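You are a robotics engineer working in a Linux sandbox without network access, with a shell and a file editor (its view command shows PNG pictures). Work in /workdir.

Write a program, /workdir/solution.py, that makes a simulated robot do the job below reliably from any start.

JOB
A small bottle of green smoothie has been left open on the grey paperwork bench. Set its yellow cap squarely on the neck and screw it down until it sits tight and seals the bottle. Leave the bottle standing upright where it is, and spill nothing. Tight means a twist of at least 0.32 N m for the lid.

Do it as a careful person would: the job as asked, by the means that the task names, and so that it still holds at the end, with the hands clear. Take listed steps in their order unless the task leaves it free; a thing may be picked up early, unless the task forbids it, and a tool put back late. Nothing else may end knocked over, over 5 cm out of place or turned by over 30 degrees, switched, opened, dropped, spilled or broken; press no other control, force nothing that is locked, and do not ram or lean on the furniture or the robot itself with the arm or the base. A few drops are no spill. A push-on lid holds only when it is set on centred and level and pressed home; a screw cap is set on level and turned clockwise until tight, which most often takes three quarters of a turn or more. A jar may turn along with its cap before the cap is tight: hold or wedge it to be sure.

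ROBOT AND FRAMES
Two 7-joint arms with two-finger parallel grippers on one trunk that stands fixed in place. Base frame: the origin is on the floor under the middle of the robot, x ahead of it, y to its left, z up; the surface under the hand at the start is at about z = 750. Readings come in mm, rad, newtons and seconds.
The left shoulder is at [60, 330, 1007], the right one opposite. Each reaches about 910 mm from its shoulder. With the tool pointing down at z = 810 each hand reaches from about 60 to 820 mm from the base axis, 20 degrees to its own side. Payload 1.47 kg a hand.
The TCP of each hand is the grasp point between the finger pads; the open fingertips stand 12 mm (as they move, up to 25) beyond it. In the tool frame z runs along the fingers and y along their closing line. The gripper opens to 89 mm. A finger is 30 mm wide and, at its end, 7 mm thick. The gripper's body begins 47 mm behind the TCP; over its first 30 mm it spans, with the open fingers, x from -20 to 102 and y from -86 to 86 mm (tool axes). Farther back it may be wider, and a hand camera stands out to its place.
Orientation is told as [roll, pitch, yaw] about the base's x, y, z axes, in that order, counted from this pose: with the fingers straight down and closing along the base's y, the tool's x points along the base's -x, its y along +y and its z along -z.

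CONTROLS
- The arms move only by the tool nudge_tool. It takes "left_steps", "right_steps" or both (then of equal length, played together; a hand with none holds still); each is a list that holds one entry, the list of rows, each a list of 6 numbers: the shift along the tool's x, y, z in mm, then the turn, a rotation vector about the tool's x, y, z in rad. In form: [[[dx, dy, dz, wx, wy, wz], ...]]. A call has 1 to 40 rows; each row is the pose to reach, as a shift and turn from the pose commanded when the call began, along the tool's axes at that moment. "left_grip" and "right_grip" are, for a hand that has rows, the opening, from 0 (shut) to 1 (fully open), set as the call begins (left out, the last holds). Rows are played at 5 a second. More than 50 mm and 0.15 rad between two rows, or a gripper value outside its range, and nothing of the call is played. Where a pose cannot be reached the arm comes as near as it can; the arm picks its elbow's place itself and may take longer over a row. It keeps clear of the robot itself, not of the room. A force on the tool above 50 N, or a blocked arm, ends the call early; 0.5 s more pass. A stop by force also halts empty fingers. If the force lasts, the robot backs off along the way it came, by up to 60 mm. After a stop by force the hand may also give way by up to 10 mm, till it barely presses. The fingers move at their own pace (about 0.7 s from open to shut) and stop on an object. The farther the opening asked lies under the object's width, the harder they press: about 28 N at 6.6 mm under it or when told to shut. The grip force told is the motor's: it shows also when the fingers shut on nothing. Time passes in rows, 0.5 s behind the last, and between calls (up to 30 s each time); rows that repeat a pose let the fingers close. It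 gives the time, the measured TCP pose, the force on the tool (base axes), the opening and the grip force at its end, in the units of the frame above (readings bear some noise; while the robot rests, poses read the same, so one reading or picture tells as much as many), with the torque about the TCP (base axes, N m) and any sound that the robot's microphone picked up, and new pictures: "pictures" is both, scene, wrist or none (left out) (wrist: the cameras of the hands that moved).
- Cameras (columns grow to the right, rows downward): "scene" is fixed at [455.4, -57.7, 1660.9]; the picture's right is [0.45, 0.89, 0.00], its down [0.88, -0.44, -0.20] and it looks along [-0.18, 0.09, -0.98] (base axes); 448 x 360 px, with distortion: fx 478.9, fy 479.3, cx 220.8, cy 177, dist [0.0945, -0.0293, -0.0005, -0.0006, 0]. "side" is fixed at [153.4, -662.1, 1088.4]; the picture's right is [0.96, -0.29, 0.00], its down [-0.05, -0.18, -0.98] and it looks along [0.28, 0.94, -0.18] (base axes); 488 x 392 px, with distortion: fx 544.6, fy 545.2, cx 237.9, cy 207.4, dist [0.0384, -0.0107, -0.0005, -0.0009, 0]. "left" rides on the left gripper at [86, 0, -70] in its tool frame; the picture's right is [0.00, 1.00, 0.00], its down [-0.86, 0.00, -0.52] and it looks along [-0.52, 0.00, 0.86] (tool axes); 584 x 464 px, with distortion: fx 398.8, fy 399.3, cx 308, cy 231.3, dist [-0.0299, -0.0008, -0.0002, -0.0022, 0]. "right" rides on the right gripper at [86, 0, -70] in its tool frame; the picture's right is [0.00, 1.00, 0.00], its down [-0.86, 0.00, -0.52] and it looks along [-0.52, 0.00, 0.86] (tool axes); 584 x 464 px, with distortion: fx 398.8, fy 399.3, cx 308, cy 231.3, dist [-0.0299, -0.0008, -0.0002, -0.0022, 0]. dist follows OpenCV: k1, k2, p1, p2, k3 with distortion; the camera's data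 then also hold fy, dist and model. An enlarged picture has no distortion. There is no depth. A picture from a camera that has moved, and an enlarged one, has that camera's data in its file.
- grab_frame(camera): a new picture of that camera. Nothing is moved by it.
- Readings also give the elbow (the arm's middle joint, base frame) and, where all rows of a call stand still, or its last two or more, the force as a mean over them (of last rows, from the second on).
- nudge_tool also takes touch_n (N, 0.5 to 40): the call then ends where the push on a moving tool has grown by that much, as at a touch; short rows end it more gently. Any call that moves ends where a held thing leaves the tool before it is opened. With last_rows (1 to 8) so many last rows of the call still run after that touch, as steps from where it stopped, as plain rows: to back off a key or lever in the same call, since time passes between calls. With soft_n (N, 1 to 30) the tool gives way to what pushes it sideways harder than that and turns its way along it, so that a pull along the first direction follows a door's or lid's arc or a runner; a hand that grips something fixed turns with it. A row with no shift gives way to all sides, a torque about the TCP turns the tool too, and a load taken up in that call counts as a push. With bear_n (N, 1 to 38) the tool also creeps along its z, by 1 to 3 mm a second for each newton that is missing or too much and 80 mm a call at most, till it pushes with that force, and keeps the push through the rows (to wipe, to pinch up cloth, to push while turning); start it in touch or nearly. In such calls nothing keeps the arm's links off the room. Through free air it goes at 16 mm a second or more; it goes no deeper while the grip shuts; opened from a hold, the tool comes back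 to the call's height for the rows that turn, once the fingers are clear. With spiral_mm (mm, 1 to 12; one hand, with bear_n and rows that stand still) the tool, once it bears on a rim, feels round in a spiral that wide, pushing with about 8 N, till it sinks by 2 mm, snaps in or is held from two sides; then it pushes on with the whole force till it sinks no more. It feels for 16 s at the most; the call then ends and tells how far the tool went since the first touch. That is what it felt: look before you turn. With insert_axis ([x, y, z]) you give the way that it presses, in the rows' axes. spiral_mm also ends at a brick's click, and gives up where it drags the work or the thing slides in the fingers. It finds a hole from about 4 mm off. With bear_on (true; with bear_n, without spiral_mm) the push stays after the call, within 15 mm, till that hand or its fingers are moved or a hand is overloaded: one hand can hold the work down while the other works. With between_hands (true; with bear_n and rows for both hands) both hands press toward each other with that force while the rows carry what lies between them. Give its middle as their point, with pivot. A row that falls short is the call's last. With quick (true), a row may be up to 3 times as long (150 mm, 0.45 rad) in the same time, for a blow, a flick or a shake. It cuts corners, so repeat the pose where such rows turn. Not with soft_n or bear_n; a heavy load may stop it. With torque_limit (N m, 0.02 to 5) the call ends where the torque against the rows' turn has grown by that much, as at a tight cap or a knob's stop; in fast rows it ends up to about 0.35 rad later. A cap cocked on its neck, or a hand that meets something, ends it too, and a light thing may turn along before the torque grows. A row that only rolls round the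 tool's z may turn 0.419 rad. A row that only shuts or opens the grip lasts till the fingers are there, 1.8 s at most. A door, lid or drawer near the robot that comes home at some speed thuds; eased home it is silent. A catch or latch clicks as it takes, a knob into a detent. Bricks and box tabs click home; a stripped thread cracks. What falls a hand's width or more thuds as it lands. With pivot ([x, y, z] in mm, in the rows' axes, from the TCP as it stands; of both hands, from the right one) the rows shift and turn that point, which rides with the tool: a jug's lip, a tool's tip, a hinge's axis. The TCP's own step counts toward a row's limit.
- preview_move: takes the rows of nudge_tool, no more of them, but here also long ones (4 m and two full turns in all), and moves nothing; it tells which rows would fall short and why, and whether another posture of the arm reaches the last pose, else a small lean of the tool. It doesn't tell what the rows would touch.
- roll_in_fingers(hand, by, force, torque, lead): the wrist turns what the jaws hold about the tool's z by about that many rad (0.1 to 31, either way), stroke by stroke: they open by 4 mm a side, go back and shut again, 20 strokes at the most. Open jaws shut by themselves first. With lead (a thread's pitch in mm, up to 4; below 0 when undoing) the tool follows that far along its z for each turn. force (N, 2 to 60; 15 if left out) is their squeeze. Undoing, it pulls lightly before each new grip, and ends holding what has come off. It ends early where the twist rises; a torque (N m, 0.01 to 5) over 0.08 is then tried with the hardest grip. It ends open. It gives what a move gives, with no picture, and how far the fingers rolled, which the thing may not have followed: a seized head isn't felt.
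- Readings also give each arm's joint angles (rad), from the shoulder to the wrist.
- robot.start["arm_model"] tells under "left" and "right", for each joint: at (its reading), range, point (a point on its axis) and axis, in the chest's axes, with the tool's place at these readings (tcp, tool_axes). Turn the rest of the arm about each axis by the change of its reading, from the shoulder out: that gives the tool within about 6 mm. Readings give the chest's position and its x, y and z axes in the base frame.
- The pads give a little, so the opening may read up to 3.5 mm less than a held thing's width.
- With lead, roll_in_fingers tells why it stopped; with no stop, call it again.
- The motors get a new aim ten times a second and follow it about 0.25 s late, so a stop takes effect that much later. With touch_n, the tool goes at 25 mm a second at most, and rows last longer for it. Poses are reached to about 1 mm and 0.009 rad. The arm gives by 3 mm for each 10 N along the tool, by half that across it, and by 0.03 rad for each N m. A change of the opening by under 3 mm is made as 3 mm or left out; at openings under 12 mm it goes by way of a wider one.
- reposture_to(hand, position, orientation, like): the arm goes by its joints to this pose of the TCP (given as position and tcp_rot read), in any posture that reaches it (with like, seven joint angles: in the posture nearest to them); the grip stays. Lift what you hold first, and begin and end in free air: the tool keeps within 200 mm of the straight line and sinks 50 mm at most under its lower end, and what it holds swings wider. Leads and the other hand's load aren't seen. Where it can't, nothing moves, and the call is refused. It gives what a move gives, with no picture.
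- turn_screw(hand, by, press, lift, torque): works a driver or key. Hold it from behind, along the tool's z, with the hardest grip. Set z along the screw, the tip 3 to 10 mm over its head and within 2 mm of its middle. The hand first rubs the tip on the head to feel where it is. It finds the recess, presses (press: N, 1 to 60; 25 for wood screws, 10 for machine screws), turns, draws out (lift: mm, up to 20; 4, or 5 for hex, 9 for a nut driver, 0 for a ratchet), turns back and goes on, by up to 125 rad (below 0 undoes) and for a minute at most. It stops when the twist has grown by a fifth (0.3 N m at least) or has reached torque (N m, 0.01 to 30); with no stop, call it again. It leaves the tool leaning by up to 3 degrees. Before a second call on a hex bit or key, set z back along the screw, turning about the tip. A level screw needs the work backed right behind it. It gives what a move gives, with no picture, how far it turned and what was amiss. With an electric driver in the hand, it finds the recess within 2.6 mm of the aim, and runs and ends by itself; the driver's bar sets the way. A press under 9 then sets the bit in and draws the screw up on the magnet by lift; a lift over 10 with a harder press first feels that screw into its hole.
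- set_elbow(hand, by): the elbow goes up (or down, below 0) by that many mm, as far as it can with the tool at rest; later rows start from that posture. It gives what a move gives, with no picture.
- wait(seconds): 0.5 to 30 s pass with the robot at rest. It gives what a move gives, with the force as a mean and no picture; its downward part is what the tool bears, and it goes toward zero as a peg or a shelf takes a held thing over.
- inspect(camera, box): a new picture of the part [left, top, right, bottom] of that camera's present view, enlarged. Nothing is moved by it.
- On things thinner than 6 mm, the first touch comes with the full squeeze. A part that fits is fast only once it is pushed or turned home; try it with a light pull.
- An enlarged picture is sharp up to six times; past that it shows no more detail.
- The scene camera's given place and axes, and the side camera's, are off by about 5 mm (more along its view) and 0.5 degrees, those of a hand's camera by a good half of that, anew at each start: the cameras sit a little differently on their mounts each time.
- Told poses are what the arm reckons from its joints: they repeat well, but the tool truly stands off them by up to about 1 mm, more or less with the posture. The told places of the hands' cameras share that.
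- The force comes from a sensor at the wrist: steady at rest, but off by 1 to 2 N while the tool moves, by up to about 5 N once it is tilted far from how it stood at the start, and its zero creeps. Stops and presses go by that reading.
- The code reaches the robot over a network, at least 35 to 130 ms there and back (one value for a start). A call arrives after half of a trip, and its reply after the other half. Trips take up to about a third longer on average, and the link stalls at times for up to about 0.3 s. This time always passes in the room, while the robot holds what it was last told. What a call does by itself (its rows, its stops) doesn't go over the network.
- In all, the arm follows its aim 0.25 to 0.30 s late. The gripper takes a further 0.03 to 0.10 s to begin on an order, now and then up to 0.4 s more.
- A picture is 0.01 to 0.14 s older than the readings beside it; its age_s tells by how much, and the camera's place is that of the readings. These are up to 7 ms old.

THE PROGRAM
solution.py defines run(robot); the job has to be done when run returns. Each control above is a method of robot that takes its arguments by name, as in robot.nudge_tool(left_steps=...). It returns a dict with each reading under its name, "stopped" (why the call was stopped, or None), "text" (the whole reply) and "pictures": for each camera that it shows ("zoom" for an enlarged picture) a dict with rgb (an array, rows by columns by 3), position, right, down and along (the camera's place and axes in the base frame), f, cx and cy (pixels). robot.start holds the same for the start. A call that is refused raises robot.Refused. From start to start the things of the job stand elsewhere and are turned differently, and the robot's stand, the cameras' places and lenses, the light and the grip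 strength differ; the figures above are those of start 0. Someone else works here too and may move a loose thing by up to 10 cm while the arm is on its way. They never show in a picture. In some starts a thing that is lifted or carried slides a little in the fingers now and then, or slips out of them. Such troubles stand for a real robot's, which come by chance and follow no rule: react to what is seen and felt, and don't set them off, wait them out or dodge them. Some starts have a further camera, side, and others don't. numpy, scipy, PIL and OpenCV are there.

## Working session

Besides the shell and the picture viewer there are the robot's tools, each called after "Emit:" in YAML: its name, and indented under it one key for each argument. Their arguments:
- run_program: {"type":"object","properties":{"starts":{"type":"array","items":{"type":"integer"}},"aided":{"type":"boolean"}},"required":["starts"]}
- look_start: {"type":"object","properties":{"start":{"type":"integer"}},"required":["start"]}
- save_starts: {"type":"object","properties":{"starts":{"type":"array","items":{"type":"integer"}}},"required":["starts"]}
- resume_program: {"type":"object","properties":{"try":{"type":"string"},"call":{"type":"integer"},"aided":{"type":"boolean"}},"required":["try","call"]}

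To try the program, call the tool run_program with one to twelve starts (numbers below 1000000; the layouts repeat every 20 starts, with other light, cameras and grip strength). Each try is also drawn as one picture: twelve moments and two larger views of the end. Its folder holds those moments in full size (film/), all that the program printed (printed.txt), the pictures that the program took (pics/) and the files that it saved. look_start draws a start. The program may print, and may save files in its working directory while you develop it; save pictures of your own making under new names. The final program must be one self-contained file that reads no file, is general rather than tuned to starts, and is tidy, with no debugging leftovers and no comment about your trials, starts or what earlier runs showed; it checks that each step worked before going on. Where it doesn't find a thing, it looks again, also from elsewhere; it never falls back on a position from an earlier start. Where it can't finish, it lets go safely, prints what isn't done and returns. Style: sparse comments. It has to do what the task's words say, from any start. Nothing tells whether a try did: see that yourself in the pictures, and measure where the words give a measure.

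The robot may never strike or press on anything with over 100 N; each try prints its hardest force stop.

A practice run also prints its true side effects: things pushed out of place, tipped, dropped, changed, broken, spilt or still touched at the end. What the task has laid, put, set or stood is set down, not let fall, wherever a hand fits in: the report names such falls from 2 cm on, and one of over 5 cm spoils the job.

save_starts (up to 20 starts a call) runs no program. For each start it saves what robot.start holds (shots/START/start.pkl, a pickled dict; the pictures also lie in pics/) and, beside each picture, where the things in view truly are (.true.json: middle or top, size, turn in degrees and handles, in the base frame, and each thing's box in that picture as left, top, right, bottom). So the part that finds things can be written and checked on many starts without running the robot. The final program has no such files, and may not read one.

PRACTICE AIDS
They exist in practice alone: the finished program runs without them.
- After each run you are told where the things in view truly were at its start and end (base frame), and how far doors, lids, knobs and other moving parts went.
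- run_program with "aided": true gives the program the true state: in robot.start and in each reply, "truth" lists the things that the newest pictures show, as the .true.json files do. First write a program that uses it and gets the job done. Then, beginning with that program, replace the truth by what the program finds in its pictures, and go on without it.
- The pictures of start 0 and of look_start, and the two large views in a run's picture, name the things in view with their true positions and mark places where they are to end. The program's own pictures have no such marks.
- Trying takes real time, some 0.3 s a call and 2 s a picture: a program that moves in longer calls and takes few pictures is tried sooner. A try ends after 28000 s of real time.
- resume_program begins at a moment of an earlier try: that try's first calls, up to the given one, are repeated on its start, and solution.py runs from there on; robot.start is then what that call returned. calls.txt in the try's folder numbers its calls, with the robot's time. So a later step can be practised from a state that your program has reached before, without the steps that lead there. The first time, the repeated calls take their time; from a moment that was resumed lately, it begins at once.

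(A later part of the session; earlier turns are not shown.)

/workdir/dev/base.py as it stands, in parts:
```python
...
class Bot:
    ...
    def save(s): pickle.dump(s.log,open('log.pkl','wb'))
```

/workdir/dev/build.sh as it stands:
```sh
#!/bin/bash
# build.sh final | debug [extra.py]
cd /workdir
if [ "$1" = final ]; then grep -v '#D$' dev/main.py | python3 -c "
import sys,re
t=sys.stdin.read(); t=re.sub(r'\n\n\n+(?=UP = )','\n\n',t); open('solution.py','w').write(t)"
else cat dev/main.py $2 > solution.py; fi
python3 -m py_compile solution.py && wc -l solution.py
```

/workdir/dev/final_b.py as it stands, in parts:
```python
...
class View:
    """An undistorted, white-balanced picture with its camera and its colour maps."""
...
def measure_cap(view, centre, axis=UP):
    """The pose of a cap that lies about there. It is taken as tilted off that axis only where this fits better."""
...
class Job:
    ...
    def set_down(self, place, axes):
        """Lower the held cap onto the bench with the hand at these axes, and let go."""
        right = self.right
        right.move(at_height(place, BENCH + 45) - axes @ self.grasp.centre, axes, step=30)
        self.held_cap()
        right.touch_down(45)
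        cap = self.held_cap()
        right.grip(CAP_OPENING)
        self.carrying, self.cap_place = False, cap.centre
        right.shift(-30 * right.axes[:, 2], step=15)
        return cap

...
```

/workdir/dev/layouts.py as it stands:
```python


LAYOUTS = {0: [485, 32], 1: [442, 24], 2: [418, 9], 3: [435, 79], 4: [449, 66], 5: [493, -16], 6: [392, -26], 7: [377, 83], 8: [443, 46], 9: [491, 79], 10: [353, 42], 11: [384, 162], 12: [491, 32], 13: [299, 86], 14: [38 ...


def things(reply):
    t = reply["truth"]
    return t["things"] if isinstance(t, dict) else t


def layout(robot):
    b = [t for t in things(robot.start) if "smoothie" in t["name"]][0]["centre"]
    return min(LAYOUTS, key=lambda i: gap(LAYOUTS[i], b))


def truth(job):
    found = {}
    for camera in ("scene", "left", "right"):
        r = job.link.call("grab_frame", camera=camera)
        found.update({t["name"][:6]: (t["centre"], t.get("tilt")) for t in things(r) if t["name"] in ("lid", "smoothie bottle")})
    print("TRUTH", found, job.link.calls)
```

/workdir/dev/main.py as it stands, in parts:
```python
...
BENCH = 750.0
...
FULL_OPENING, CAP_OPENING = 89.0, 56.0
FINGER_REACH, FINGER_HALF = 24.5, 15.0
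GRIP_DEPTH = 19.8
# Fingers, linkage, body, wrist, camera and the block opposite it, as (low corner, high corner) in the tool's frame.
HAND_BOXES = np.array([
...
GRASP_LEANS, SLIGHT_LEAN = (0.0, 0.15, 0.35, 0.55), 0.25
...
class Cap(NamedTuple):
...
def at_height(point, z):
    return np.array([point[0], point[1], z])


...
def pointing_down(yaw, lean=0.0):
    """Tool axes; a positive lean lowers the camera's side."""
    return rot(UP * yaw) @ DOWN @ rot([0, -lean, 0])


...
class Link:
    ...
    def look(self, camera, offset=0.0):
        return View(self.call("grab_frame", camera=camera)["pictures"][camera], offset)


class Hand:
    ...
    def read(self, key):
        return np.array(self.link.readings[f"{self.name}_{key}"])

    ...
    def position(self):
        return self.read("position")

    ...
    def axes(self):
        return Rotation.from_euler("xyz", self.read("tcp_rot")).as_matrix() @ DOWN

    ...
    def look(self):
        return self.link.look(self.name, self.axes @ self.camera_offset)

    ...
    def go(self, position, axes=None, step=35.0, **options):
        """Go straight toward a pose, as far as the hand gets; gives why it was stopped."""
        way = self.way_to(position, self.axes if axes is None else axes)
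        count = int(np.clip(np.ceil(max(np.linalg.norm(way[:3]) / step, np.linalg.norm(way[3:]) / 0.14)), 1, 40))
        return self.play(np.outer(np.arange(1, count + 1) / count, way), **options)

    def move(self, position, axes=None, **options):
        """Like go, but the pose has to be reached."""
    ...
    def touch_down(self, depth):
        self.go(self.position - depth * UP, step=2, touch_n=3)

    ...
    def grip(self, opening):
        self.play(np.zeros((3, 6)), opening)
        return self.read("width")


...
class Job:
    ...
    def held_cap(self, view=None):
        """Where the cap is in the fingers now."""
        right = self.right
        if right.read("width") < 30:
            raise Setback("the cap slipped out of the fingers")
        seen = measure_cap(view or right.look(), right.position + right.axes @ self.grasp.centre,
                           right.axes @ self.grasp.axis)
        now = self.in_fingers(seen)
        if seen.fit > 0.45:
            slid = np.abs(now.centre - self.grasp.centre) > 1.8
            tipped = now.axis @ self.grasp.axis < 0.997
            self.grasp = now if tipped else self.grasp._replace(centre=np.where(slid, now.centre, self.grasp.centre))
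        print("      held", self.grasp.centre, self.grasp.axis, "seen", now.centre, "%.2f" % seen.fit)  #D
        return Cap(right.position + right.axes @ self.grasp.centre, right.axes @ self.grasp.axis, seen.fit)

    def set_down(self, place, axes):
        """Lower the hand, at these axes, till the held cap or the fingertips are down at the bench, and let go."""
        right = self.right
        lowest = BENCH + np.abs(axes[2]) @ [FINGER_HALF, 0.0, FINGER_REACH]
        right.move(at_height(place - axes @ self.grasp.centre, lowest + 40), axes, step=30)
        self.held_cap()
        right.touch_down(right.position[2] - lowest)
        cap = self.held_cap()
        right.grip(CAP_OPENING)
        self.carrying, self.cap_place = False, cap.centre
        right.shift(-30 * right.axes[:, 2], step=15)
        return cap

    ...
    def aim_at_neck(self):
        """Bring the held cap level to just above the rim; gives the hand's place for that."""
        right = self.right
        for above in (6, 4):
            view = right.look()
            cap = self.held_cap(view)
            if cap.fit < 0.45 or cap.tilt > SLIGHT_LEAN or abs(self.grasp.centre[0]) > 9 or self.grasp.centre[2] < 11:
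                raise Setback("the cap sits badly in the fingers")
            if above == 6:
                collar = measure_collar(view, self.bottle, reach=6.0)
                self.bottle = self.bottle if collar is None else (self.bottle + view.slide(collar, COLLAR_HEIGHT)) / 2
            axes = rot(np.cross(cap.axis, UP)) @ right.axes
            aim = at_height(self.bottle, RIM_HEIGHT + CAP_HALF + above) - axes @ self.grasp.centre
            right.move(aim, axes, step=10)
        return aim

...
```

```bash
cd /workdir; ls runs/034_start56/pics | grep png | head -12 | tr '\n' ' '; head -8 runs/034_start56/calls.txt; python3 - <<'E'
from PIL import Image, ImageDraw
import glob,os,json
fs=sorted(glob.glob('runs/034_start56/pics/*_right.png'))[:4]
im=Image.new('RGB',(438*len(fs)//2,348*2))
for i,f in enumerate(fs):
    print(f, json.load(open(f[:-3]+'json'))['position'])
    t=Image.open(f).convert('RGB').resize((438,348))
    ImageDraw.Draw(t).text((4,4),os.path.basename(f)[:3],fill=(255,0,0))
    im.paste(t,((i%2)*438,(i//2)*348))
im.save('dev/m34.png')
E
grep -an -B12 -A14 'left the tool' runs/034_start56/log.txt | cut -c1-150
```

```text
053_right.png 056_right.png 059_scene.png 060_left.png 061_right.png 067_right.png 069_right.png 072_right.png 074_right.png 079_right.png 081_right.png 084_right.png 1 6.9 s reposture_to
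2 7.0 s grab_frame
3 8.8 s nudge_tool
4 8.9 s grab_frame
5 10.0 s nudge_tool
6 10.1 s grab_frame
7 11.2 s nudge_tool
8 11.3 s grab_frame
runs/034_start56/pics/053_right.png [489.6, 19.2, 884.8]
runs/034_start56/pics/056_right.png [490.4, 19.6, 843.7]
runs/034_start56/pics/061_right.png [489.9, 19.6, 873.1]
runs/034_start56/pics/067_right.png [302.3, 183.8, 1035.5]
13-      take 20 [497.03 -66.02 759.89] [-0.1  -0.01  0.99] 0.71
14-      way up: fits 0.71 1.00 contrast 0.42
15-   gripped [497.3 -66.  777.8] 40.1 27.5 [0.2 0.2 0.3]
16-      held [ 0.31 -0.   20.1 ] [-0.01 -0.    1.  ] seen [ 0.74  0.   20.82] 0.83
17-      held [ 0.31 -0.   20.1 ] [-0.01 -0.    1.  ] seen [ 0.87  0.   20.52] 0.82
18-   ! 38 nudge_tool stopped in row 20 (right hand): the force on the tool changed by as much as []
19-      held [ 0.31 -0.   20.1 ] [-0.01 -0.    1.  ] seen [ 0.73  0.   20.65] 0.82
20-      take 50 [499.08 -65.66 757.19] [-0.  0. -1.] 1.00
21-      take 20 [498.96 -65.32 757.2 ] [-0.  0. -1.] 0.99
22-      way up: fits 0.73 0.99 contrast 0.48
23-   gripped [499.  -59.3 781.9] 40.1 27.9 [0.  0.4 0.1]
24-      held [ 8.94 -0.   20.17] [0.57 0.   0.82] seen [ 8.5  -0.   20.17] 0.79
25:   ! 51 nudge_tool stopped in row 14 (right hand): the held thing left the tool; the commanded []
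26-Setback: the cap slipped out of the fingers.
27-      collar [387.71 182.31 880.99] 0.94 guess [387.68 181.4  874.  ] score 0.86
28-      loose [493.14 -48.17 758.89] [-0.  0.  1.] 1.00 2
29-   plan spin 0.0 lean 0.00 room 22 gap 254
30-      take 170 [493.31 -48.19 758.55] [-0.  0.  1.] 0.96
31-      take 70 [493.51 -47.78 759.32] [-0.  0.  1.] 0.83
32-      take 20 [493.45 -48.29 759.08] [ 0. -0.  1.] 0.71
33-      way up: fits 0.71 1.00 contrast 0.42
34-   gripped [493.4 -46.9 778.1] 40.5 28.2 [-0.3  0.3  0.1]
35-      held [-0.03  0.   20.4 ] [0. 0. 1.] seen [-0.25  0.   20.97] 0.82
36-      held [-0.03  0.   20.4 ] [0. 0. 1.] seen [-0.7   0.   21.67] 0.84
37-   ! 77 nudge_tool stopped in row 21 (right hand): the force on the tool changed by as much as []
38-      held [-0.03  0.   20.4 ] [0. 0. 1.] seen [-0.11  0.   20.56] 0.82
39-      take 50 [498.23 -66.73 757.01] [-0.  0. -1.] 1.00
```

View /workdir/dev/m34.png

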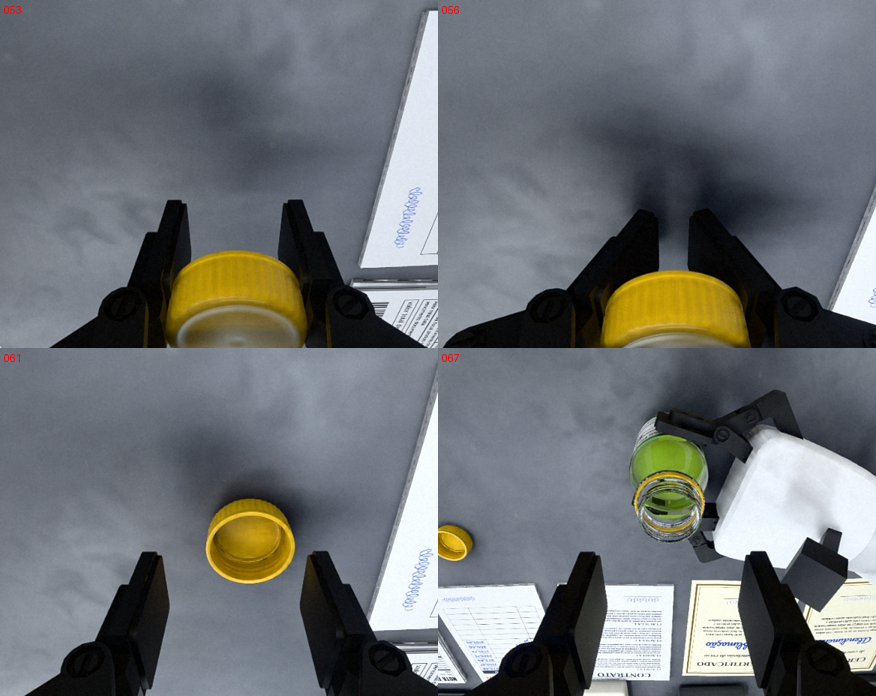

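```bash
cd /workdir; python3 - <<'E'
p='dev/main.py'
t=open(p).read()
a=t.index('        """Lower the hand, at these axes, till')
b=t.index('        cap = self.held_cap()\n        right.grip(CAP_OPENING)\n        self.carrying, self.cap_place')
new='''        """Lower the held cap onto the bench with the hand at these axes, and let go."""
        right = self.right
        tips_down = BENCH + np.abs(axes[2]) @ [FINGER_HALF, 0.0, FINGER_REACH]
        right.move(at_height(place - axes @ self.grasp.centre, tips_down + 40), axes, step=30)
        # Round a cap that has slid up the fingers, the tips would curl in if they met the bench.
        slid_up = self.held_cap().fit < 0.45 or self.grasp.centre[2] < LEAST_GRIP_DEPTH
        right.touch_down(right.position[2] - tips_down + (-4 if slid_up else 5))
'''
t=t[:a]+new+t[b:]
t=t.replace('GRIP_DEPTH = 19.8\n','GRIP_DEPTH, LEAST_GRIP_DEPTH = 19.8, 11.0\n')
old='''            if cap.fit < 0.45 or cap.tilt > SLIGHT_LEAN or abs(self.grasp.centre[0]) > 9 or self.grasp.centre[2] < 11:
'''
assert t.count(old)==1
t=t.replace(old,'''            aside, _, depth = self.grasp.centre
            if cap.fit < 0.45 or cap.tilt > SLIGHT_LEAN or abs(aside) > 9 or depth < LEAST_GRIP_DEPTH:
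''')
open(p,'w').write(t)
E
cat > dev/x10.py <<'E'


def run(robot):
    j = Job(robot); r = j.right
    j.grasp = Cap(np.array([0.0, 0, 20]), np.array([0.0, 0, -1]), 1.0)
    j.set_down(np.array([490.0, -67, BENCH]), pointing_down(r.yaw, 0.0))
    print("TRUTH pos", r.position); truth(j)
E
dev/build.sh debug "dev/layouts.py dev/x10.py"
```

```text
1028 solution.py
```

Emit:
resume_program:
  try: "030_start56"
  call: 42
  aided: true

```text
start 56: the program ran to its end; ended at 64 s after 9 calls; force stops 0; side effects: smoothie bottle is still touched; picture: runs/035_start56/film.png
truly, at the start (base frame, mm): smoothie bottle middle [386.0, 184.0, 824.0], turned 46.0 degrees; lid middle [490.0, -10.0, 757.0], turned -180.0 degrees; set of order forms middle [675.0, -60.0, 752.0], turned -88.0 degrees; set of invoices middle [675.0, -230.0, 756.0], turned -90.0 degrees; set of invoices middle [675.0, -230.0, 752.0], turned -92.0 degrees; set of contract pages middle [675.0, 110.0, 752.0], turned -92.0 degrees; printing calculator power switch middle [809.0, -37.0, 787.0], turned to -12.0 degrees (shut -12.0, open 12.0); training certificate middle [675.0, 445.0, 750.0], its own corners [[568.0, 517.0, 750.0], [572.0, 369.0, 750.0], [782.0, 373.0, 750.0], [778.0, 521.0, 751.0]], 100% lying open; printing calculator total key middle [805.0, 60.0, 785.0], slid to -0.0 (shut 0.0, open 2.0); printing calculator plus key middle [830.0, 10.0, 785.0], slid to -0.0 (shut 0.0, open 2.0); printing calculator zero key middle [805.0, 85.0, 785.0], slid to -0.0 (shut 0.0, open 2.0); printing calculator three key middle [830.0, 35.0, 785.0], slid to -0.0 (shut 0.0, open 2.0); printing calculator two key middle [830.0, 60.0, 785.0], slid to -0.0 (shut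 0.0, open 2.0); printing calculator times key middle [855.0, 10.0, 785.0], slid to -0.0 (shut 0.0, open 2.0); training certificate middle [675.0, 280.0, 750.0], its own corners [[574.0, 359.0, 751.0], [567.0, 211.0, 750.0], [776.0, 201.0, 750.0], [783.0, 349.0, 750.0]], 100% lying open; pencil middle [672.0, 590.0, 753.0], turned -179.0 degrees
truly, at the end (base frame, mm): smoothie bottle middle [387.0, 183.0, 824.0], turned 47.0 degrees; lid middle [490.0, -66.0, 757.0], turned -37.0 degrees; set of order forms middle [675.0, -60.0, 752.0], turned -88.0 degrees; set of invoices middle [675.0, -230.0, 756.0], turned -90.0 degrees; set of invoices middle [675.0, -230.0, 752.0], turned -92.0 degrees; set of contract pages middle [675.0, 110.0, 752.0], turned -92.0 degrees; training certificate middle [675.0, 280.0, 750.0], its own corners [[574.0, 359.0, 751.0], [567.0, 211.0, 750.0], [776.0, 201.0, 750.0], [783.0, 349.0, 750.0]], 100% lying open; printing calculator power switch middle [809.0, -37.0, 787.0], turned to -12.0 degrees (shut -12.0, open 12.0); printing calculator middle [910.0, 25.0, 778.0], turned -90.0 degrees
truly, parts that move: printing calculator power switch turns from -12 (shut) to 12 (open) degrees: -12 at the start, -12 to -12 on the way, -12 at the end; printing calculator total key slides from 0 (shut) to 2 (open) mm: -0 at the start, -0 to -0 on the way, -0 at the end; printing calculator plus key slides from 0 (shut) to 2 (open) mm: -0 at the start, -0 to -0 on the way, -0 at the end; printing calculator zero key slides from 0 (shut) to 2 (open) mm: -0 at the start, -0 to -0 on the way, -0 at the end; printing calculator three key slides from 0 (shut) to 2 (open) mm: -0 at the start, -0 to -0 on the way, -0 at the end; printing calculator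 two key slides from 0 (shut) to 2 (open) mm: -0 at the start, -0 to -0 on the way, -0 at the end; printing calculator times key slides from 0 (shut) to 2 (open) mm: -0 at the start, -0 to -0 on the way, -0 at the end
      held [-16.98  -0.    21.44] [-0.54  0.   -0.84] seen [-16.98  -0.    21.44] 0.56
   ! 3 nudge_tool stopped in row 23 (right hand): the force on the tool changed by as much as []
      held [-16.98  -0.    21.44] [-0.54  0.   -0.84] seen [-16.95  -0.    21.66] 0.40
TRUTH pos [489.5 -68.  803.8]
TRUTH {'smooth': ([387.0, 183.0, 824.0], 0), 'lid': ([490.0, -66.0, 757.0], 0)} 9
```

```bash
cd /workdir; dev/build.sh final; d=$(ls -d runs/*_start56 | tail -1); echo $d; python3 - $d <<'E'
from PIL import Image, ImageDraw
import glob,os,json,sys
fs=sorted(glob.glob(sys.argv[1]+'/pics/*_right.png'))[:3]
im=Image.new('RGB',(438*3,348))
for i,f in enumerate(fs):
    print(f, json.load(open(f[:-3]+'json'))['position'])
    t=Image.open(f).convert('RGB').resize((438,348))
    ImageDraw.Draw(t).text((4,4),os.path.basename(f)[:3],fill=(255,0,0))
    im.paste(t,(i*438,0))
im.save('dev/m35.png')
E
```

```text
975 solution.py
runs/035_start56
runs/035_start56/pics/054_right.png [489.7, 19.2, 884.2]
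runs/035_start56/pics/057_right.png [490.1, 19.2, 843.4]
runs/035_start56/pics/062_right.png [489.8, 19.1, 873.4]
```

View /workdir/dev/m35.png

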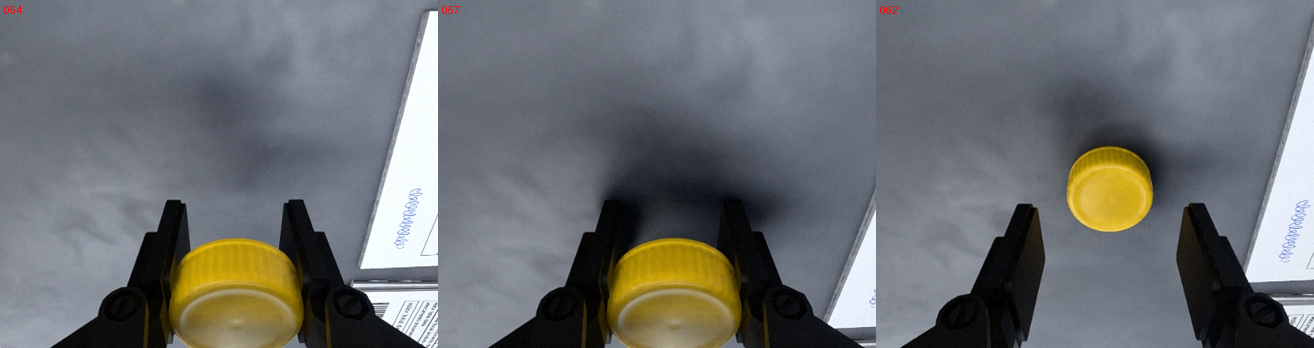

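```bash
cd /workdir; cat > dev/t10.py <<'E'
import json, sys, numpy as np
from PIL import Image
sys.path.insert(0, '/workdir/dev')
import final_b as S
np.set_printoptions(precision=2, suppress=True)
for f in ['030_start56/pics/044', '030_start56/pics/046', '030_start56/pics/051', '030_start56/pics/053', '030_start56/pics/056',
          '034_start56/pics/053', '035_start56/pics/054', '035_start56/pics/057', '033_start3/pics/046', '033_start12/pics/051']:
    try: d = json.load(open(f'runs/{f}_right.json'))
    except FileNotFoundError: continue
    d['rgb'] = np.array(Image.open(f'runs/{f}_right.png').convert('RGB'))
    cam = np.array([d['right'], d['down'], d['along']]).T
    tool = np.array([[0, 1, 0], [-0.857, 0, -0.515], [-0.515, 0, 0.857]]).T
    axes = cam @ tool.T
    pos = np.array(d['position']) - axes @ [86, 0, -70]
    v = S.View(d)
    out = []
    for z in (20, 5, -10, -20):
        c = S.measure_cap(v, pos + axes @ [0, 0, z], axes @ [0, 0, -1.0])
        out.append(f"{z:>3}: {c.fit:.2f} {((c.centre - pos) @ axes).round(0)} t{np.degrees(c.tilt):.0f}")
    print(f[:3], f[-3:], ' | '.join(out))
E
python3 dev/t10.py
```

```text
030 044  20: 0.82 [ 4.  1. 22.] t0 |   5: 0.36 [14.  1. -9.] t0 | -10: 0.36 [14.  1. -9.] t0 | -20: 0.20 [  7.   0. -14.] t35
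030 046  20: 0.16 [ 8.  2. 13.] t0 |   5: 0.79 [  3.   1. -12.] t0 | -10: 0.80 [  3.   1. -12.] t0 | -20: 0.79 [  3.   1. -12.] t0
030 051  20: 0.29 [ 1.  3. -2.] t35 |   5: 0.88 [  4.   1. -17.] t0 | -10: 0.86 [  4.   1. -17.] t0 | -20: 0.88 [  4.   1. -17.] t0
030 053  20: 0.30 [-1.  1.  0.] t35 |   5: 0.40 [ 1.  2. -2.] t35 | -10: 0.84 [  4.   1. -17.] t0 | -20: 0.84 [  4.   1. -17.] t0
030 056  20: 0.00 [ 0.  0. 20.] t0 |   5: 0.84 [ -5.   1. -22.] t23 | -10: 1.00 [  5.   1. -31.] t27 | -20: 1.00 [  5.   1. -31.] t27
034 053  20: 0.31 [-0.  2. -1.] t35 |   5: 0.38 [-3.  1.  2.] t34 | -10: 0.86 [  4.   1. -17.] t1 | -20: 0.86 [  4.   1. -17.] t1
035 054  20: 0.36 [0. 2. 5.] t37 |   5: 0.87 [  4.   1. -12.] t1 | -10: 0.87 [  4.   1. -12.] t1 | -20: 0.87 [  4.   1. -12.] t1
035 057  20: 0.38 [-1.  2.  7.] t37 |   5: 0.85 [  4.   1. -12.] t1 | -10: 0.85 [  4.   1. -12.] t1 | -20: 0.85 [  4.   1. -12.] t1
033 046  20: 0.78 [-2. -0. 19.] t0 |   5: 0.78 [-2. -0. 19.] t0 | -10: 0.21 [ 10.  -0. -11.] t0 | -20: 0.00 [ -0.  -0. -20.] t0
033 051  20: 0.81 [ 5.  3. 18.] t1 |   5: 0.81 [ 5.  3. 18.] t1 | -10: 0.00 [  0.   0. -10.] t8 | -20: 0.00 [  0.   0. -20.] t8
```

```bash
cd /workdir; python3 - <<'E'
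p='dev/main.py'
t=open(p).read()
a=t.index('        """Lower the held cap onto the bench with the hand at these axes, and let go."""')
b=t.index('        cap = self.held_cap()\n        right.grip(CAP_OPENING)\n        self.carrying, self.cap_place')
new='''        """With the hand at these axes, lower the cap onto the bench or as far as the fingertips allow, and let go."""
        right = self.right
        tips_down = BENCH + np.abs(axes[2]) @ [FINGER_HALF, 0.0, FINGER_REACH]
        right.move(at_height(place - axes @ self.grasp.centre, tips_down + 40), axes, step=30)
        self.held_cap()
        behind_tips = self.grasp.centre[2] < LEAST_GRIP_DEPTH
        right.touch_down(right.position[2] - tips_down + (-3 if behind_tips else 5))
'''
t=t[:a]+new+t[b:]
old='''        seen = measure_cap(view or right.look(), right.position + right.axes @ self.grasp.centre,
                           right.axes @ self.grasp.axis)
'''
assert t.count(old)==1
t=t.replace(old,'''        view, axis = view or right.look(), right.axes @ self.grasp.axis
        seen = measure_cap(view, right.position + right.axes @ self.grasp.centre, axis)
        if seen.fit < 0.7:
            farther_up = measure_cap(view, right.position - 10 * right.axes[:, 2], axis)
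            seen = farther_up if farther_up.fit > 0.7 else seen
''')
open(p,'w').write(t)
E
dev/build.sh debug "dev/layouts.py dev/x10.py"
```

```text
1031 solution.py
```

Emit:
resume_program:
  try: "030_start56"
  call: 44
  aided: true

```text
start 56: the program ran to its end; ended at 65 s after 9 calls; force stops 0; side effects: smoothie bottle is still touched; picture: runs/036_start56/film.png
truly, at the start (base frame, mm): smoothie bottle middle [386.0, 184.0, 824.0], turned 46.0 degrees; lid middle [490.0, -10.0, 757.0], turned -180.0 degrees; set of order forms middle [675.0, -60.0, 752.0], turned -88.0 degrees; set of invoices middle [675.0, -230.0, 756.0], turned -90.0 degrees; set of invoices middle [675.0, -230.0, 752.0], turned -92.0 degrees; set of contract pages middle [675.0, 110.0, 752.0], turned -92.0 degrees; printing calculator power switch middle [809.0, -37.0, 787.0], turned to -12.0 degrees (shut -12.0, open 12.0); training certificate middle [675.0, 445.0, 750.0], its own corners [[568.0, 517.0, 750.0], [572.0, 369.0, 750.0], [782.0, 373.0, 750.0], [778.0, 521.0, 751.0]], 100% lying open; printing calculator total key middle [805.0, 60.0, 785.0], slid to -0.0 (shut 0.0, open 2.0); printing calculator plus key middle [830.0, 10.0, 785.0], slid to -0.0 (shut 0.0, open 2.0); printing calculator zero key middle [805.0, 85.0, 785.0], slid to -0.0 (shut 0.0, open 2.0); printing calculator three key middle [830.0, 35.0, 785.0], slid to -0.0 (shut 0.0, open 2.0); printing calculator two key middle [830.0, 60.0, 785.0], slid to -0.0 (shut 0.0, open 2.0); printing calculator times key middle [855.0, 10.0, 785.0], slid to -0.0 (shut 0.0, open 2.0); training certificate middle [675.0, 280.0, 750.0], its own corners [[574.0, 359.0, 751.0],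 [567.0, 211.0, 750.0], [776.0, 201.0, 750.0], [783.0, 349.0, 750.0]], 100% lying open; pencil middle [672.0, 590.0, 753.0], turned -179.0 degrees
truly, at the end (base frame, mm): smoothie bottle middle [387.0, 183.0, 824.0], turned 47.0 degrees; lid middle [483.0, -35.0, 757.0], turned -38.0 degrees; set of order forms middle [675.0, -60.0, 752.0], turned -88.0 degrees; set of invoices middle [675.0, -230.0, 756.0], turned -90.0 degrees; set of invoices middle [675.0, -230.0, 752.0], turned -92.0 degrees; set of contract pages middle [675.0, 110.0, 752.0], turned -92.0 degrees; training certificate middle [675.0, 280.0, 750.0], its own corners [[574.0, 359.0, 751.0], [567.0, 211.0, 750.0], [776.0, 201.0, 750.0], [783.0, 349.0, 750.0]], 100% lying open; printing calculator power switch middle [809.0, -37.0, 787.0], turned to -12.0 degrees (shut -12.0, open 12.0); printing calculator middle [910.0, 25.0, 778.0], turned -90.0 degrees
truly, parts that move: printing calculator power switch turns from -12 (shut) to 12 (open) degrees: -12 at the start, -12 to -12 on the way, -12 at the end; printing calculator total key slides from 0 (shut) to 2 (open) mm: -0 at the start, -0 to -0 on the way, -0 at the end; printing calculator plus key slides from 0 (shut) to 2 (open) mm: -0 at the start, -0 to -0 on the way, -0 at the end; printing calculator zero key slides from 0 (shut) to 2 (open) mm: -0 at the start, -0 to -0 on the way, -0 at the end; printing calculator three key slides from 0 (shut) to 2 (open) mm: -0 at the start, -0 to -0 on the way, -0 at the end; printing calculator two key slides from 0 (shut) to 2 (open) mm: -0 at the start, -0 to -0 on the way, -0 at the end; printing calculator times key slides from 0 (shut) to 2 (open) mm: -0 at the start, -0 to -0 on the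 way, -0 at the end
      held [  4.2    0.   -12.05] [ 0.  0. -1.] seen [  4.2    0.   -12.05] 0.91
      held [  4.2    0.   -12.05] [ 0.  0. -1.] seen [  4.23   0.   -12.06] 0.85
TRUTH pos [489.5 -67.5 808.1]
TRUTH {'smooth': ([387.0, 183.0, 824.0], 0), 'lid': ([483.0, -35.0, 757.0], 0)} 9
```

```bash
cd /workdir; dev/build.sh final; diff dev/final_b.py solution.py; awk 'length>120' solution.py | wc -l; d=$(ls -d runs/*_start56 | tail -1); echo $d; python3 - $d <<'E'
from PIL import Image, ImageDraw
import glob,os,json,sys
fs=sorted(glob.glob(sys.argv[1]+'/pics/*_right.png'))[:3]
im=Image.new('RGB',(438*3,348))
for i,f in enumerate(fs):
    print(f, json.load(open(f[:-3]+'json'))['position'])
    t=Image.open(f).convert('RGB').resize((438,348))
    ImageDraw.Draw(t).text((4,4),os.path.basename(f)[:3],fill=(255,0,0))
    im.paste(t,(i*438,0))
im.save('dev/m36.png')
E
```

```text
978 solution.py
30c30
< GRIP_DEPTH = 19.8
---
> GRIP_DEPTH, LEAST_GRIP_DEPTH = 19.8, 11.0
812,813c812,816
<         seen = measure_cap(view or right.look(), right.position + right.axes @ self.grasp.centre,
<                            right.axes @ self.grasp.axis)
---
>         view, axis = view or right.look(), right.axes @ self.grasp.axis
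>         seen = measure_cap(view, right.position + right.axes @ self.grasp.centre, axis)
>         if seen.fit < 0.7:
>             farther_up = measure_cap(view, right.position - 10 * right.axes[:, 2], axis)
>             seen = farther_up if farther_up.fit > 0.7 else seen
822c825
<         """Lower the held cap onto the bench with the hand at these axes, and let go."""
---
>         """With the hand at these axes, lower the cap onto the bench or as far as the fingertips allow, and let go."""
824c827,828
<         right.move(at_height(place, BENCH + 45) - axes @ self.grasp.centre, axes, step=30)
---
>         tips_down = BENCH + np.abs(axes[2]) @ [FINGER_HALF, 0.0, FINGER_REACH]
>         right.move(at_height(place - axes @ self.grasp.centre, tips_down + 40), axes, step=30)
826c830,831
<         right.touch_down(45)
---
>         behind_tips = self.grasp.centre[2] < LEAST_GRIP_DEPTH
>         right.touch_down(right.position[2] - tips_down + (-3 if behind_tips else 5))
876c881,882
<             if cap.fit < 0.45 or cap.tilt > SLIGHT_LEAN or abs(self.grasp.centre[0]) > 9 or self.grasp.centre[2] < 11:
---
>             aside, _, depth = self.grasp.centre
>             if cap.fit < 0.45 or cap.tilt > SLIGHT_LEAN or abs(aside) > 9 or depth < LEAST_GRIP_DEPTH:
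0
runs/036_start56
runs/036_start56/pics/056_right.png [490.4, 19.2, 884.4]
runs/036_start56/pics/059_right.png [490.6, 19.1, 848.0]
runs/036_start56/pics/064_right.png [490.6, 19.1, 878.0]
```

View /workdir/dev/m36.png

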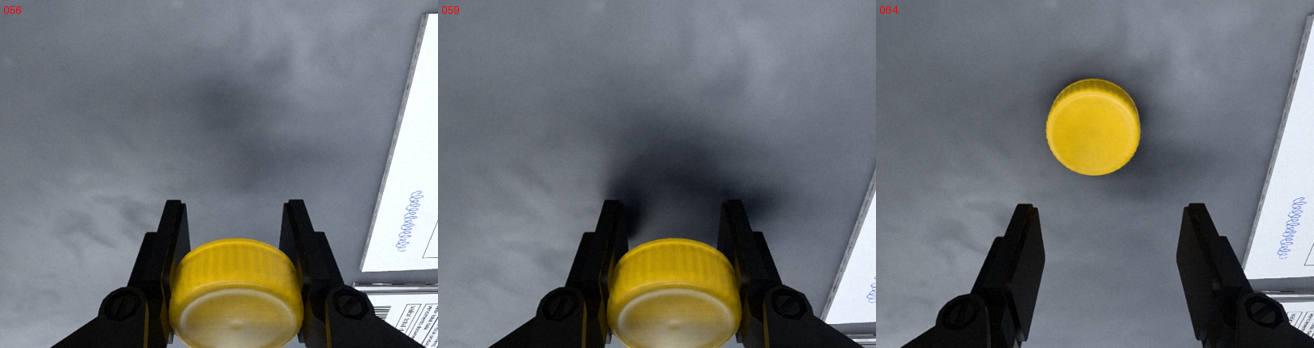

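```bash
cd /workdir; dev/build.sh final; cp solution.py dev/final_c.py; grep -c '#D\|log.txt\|truth' solution.py
```

```text
978 solution.py
0
```

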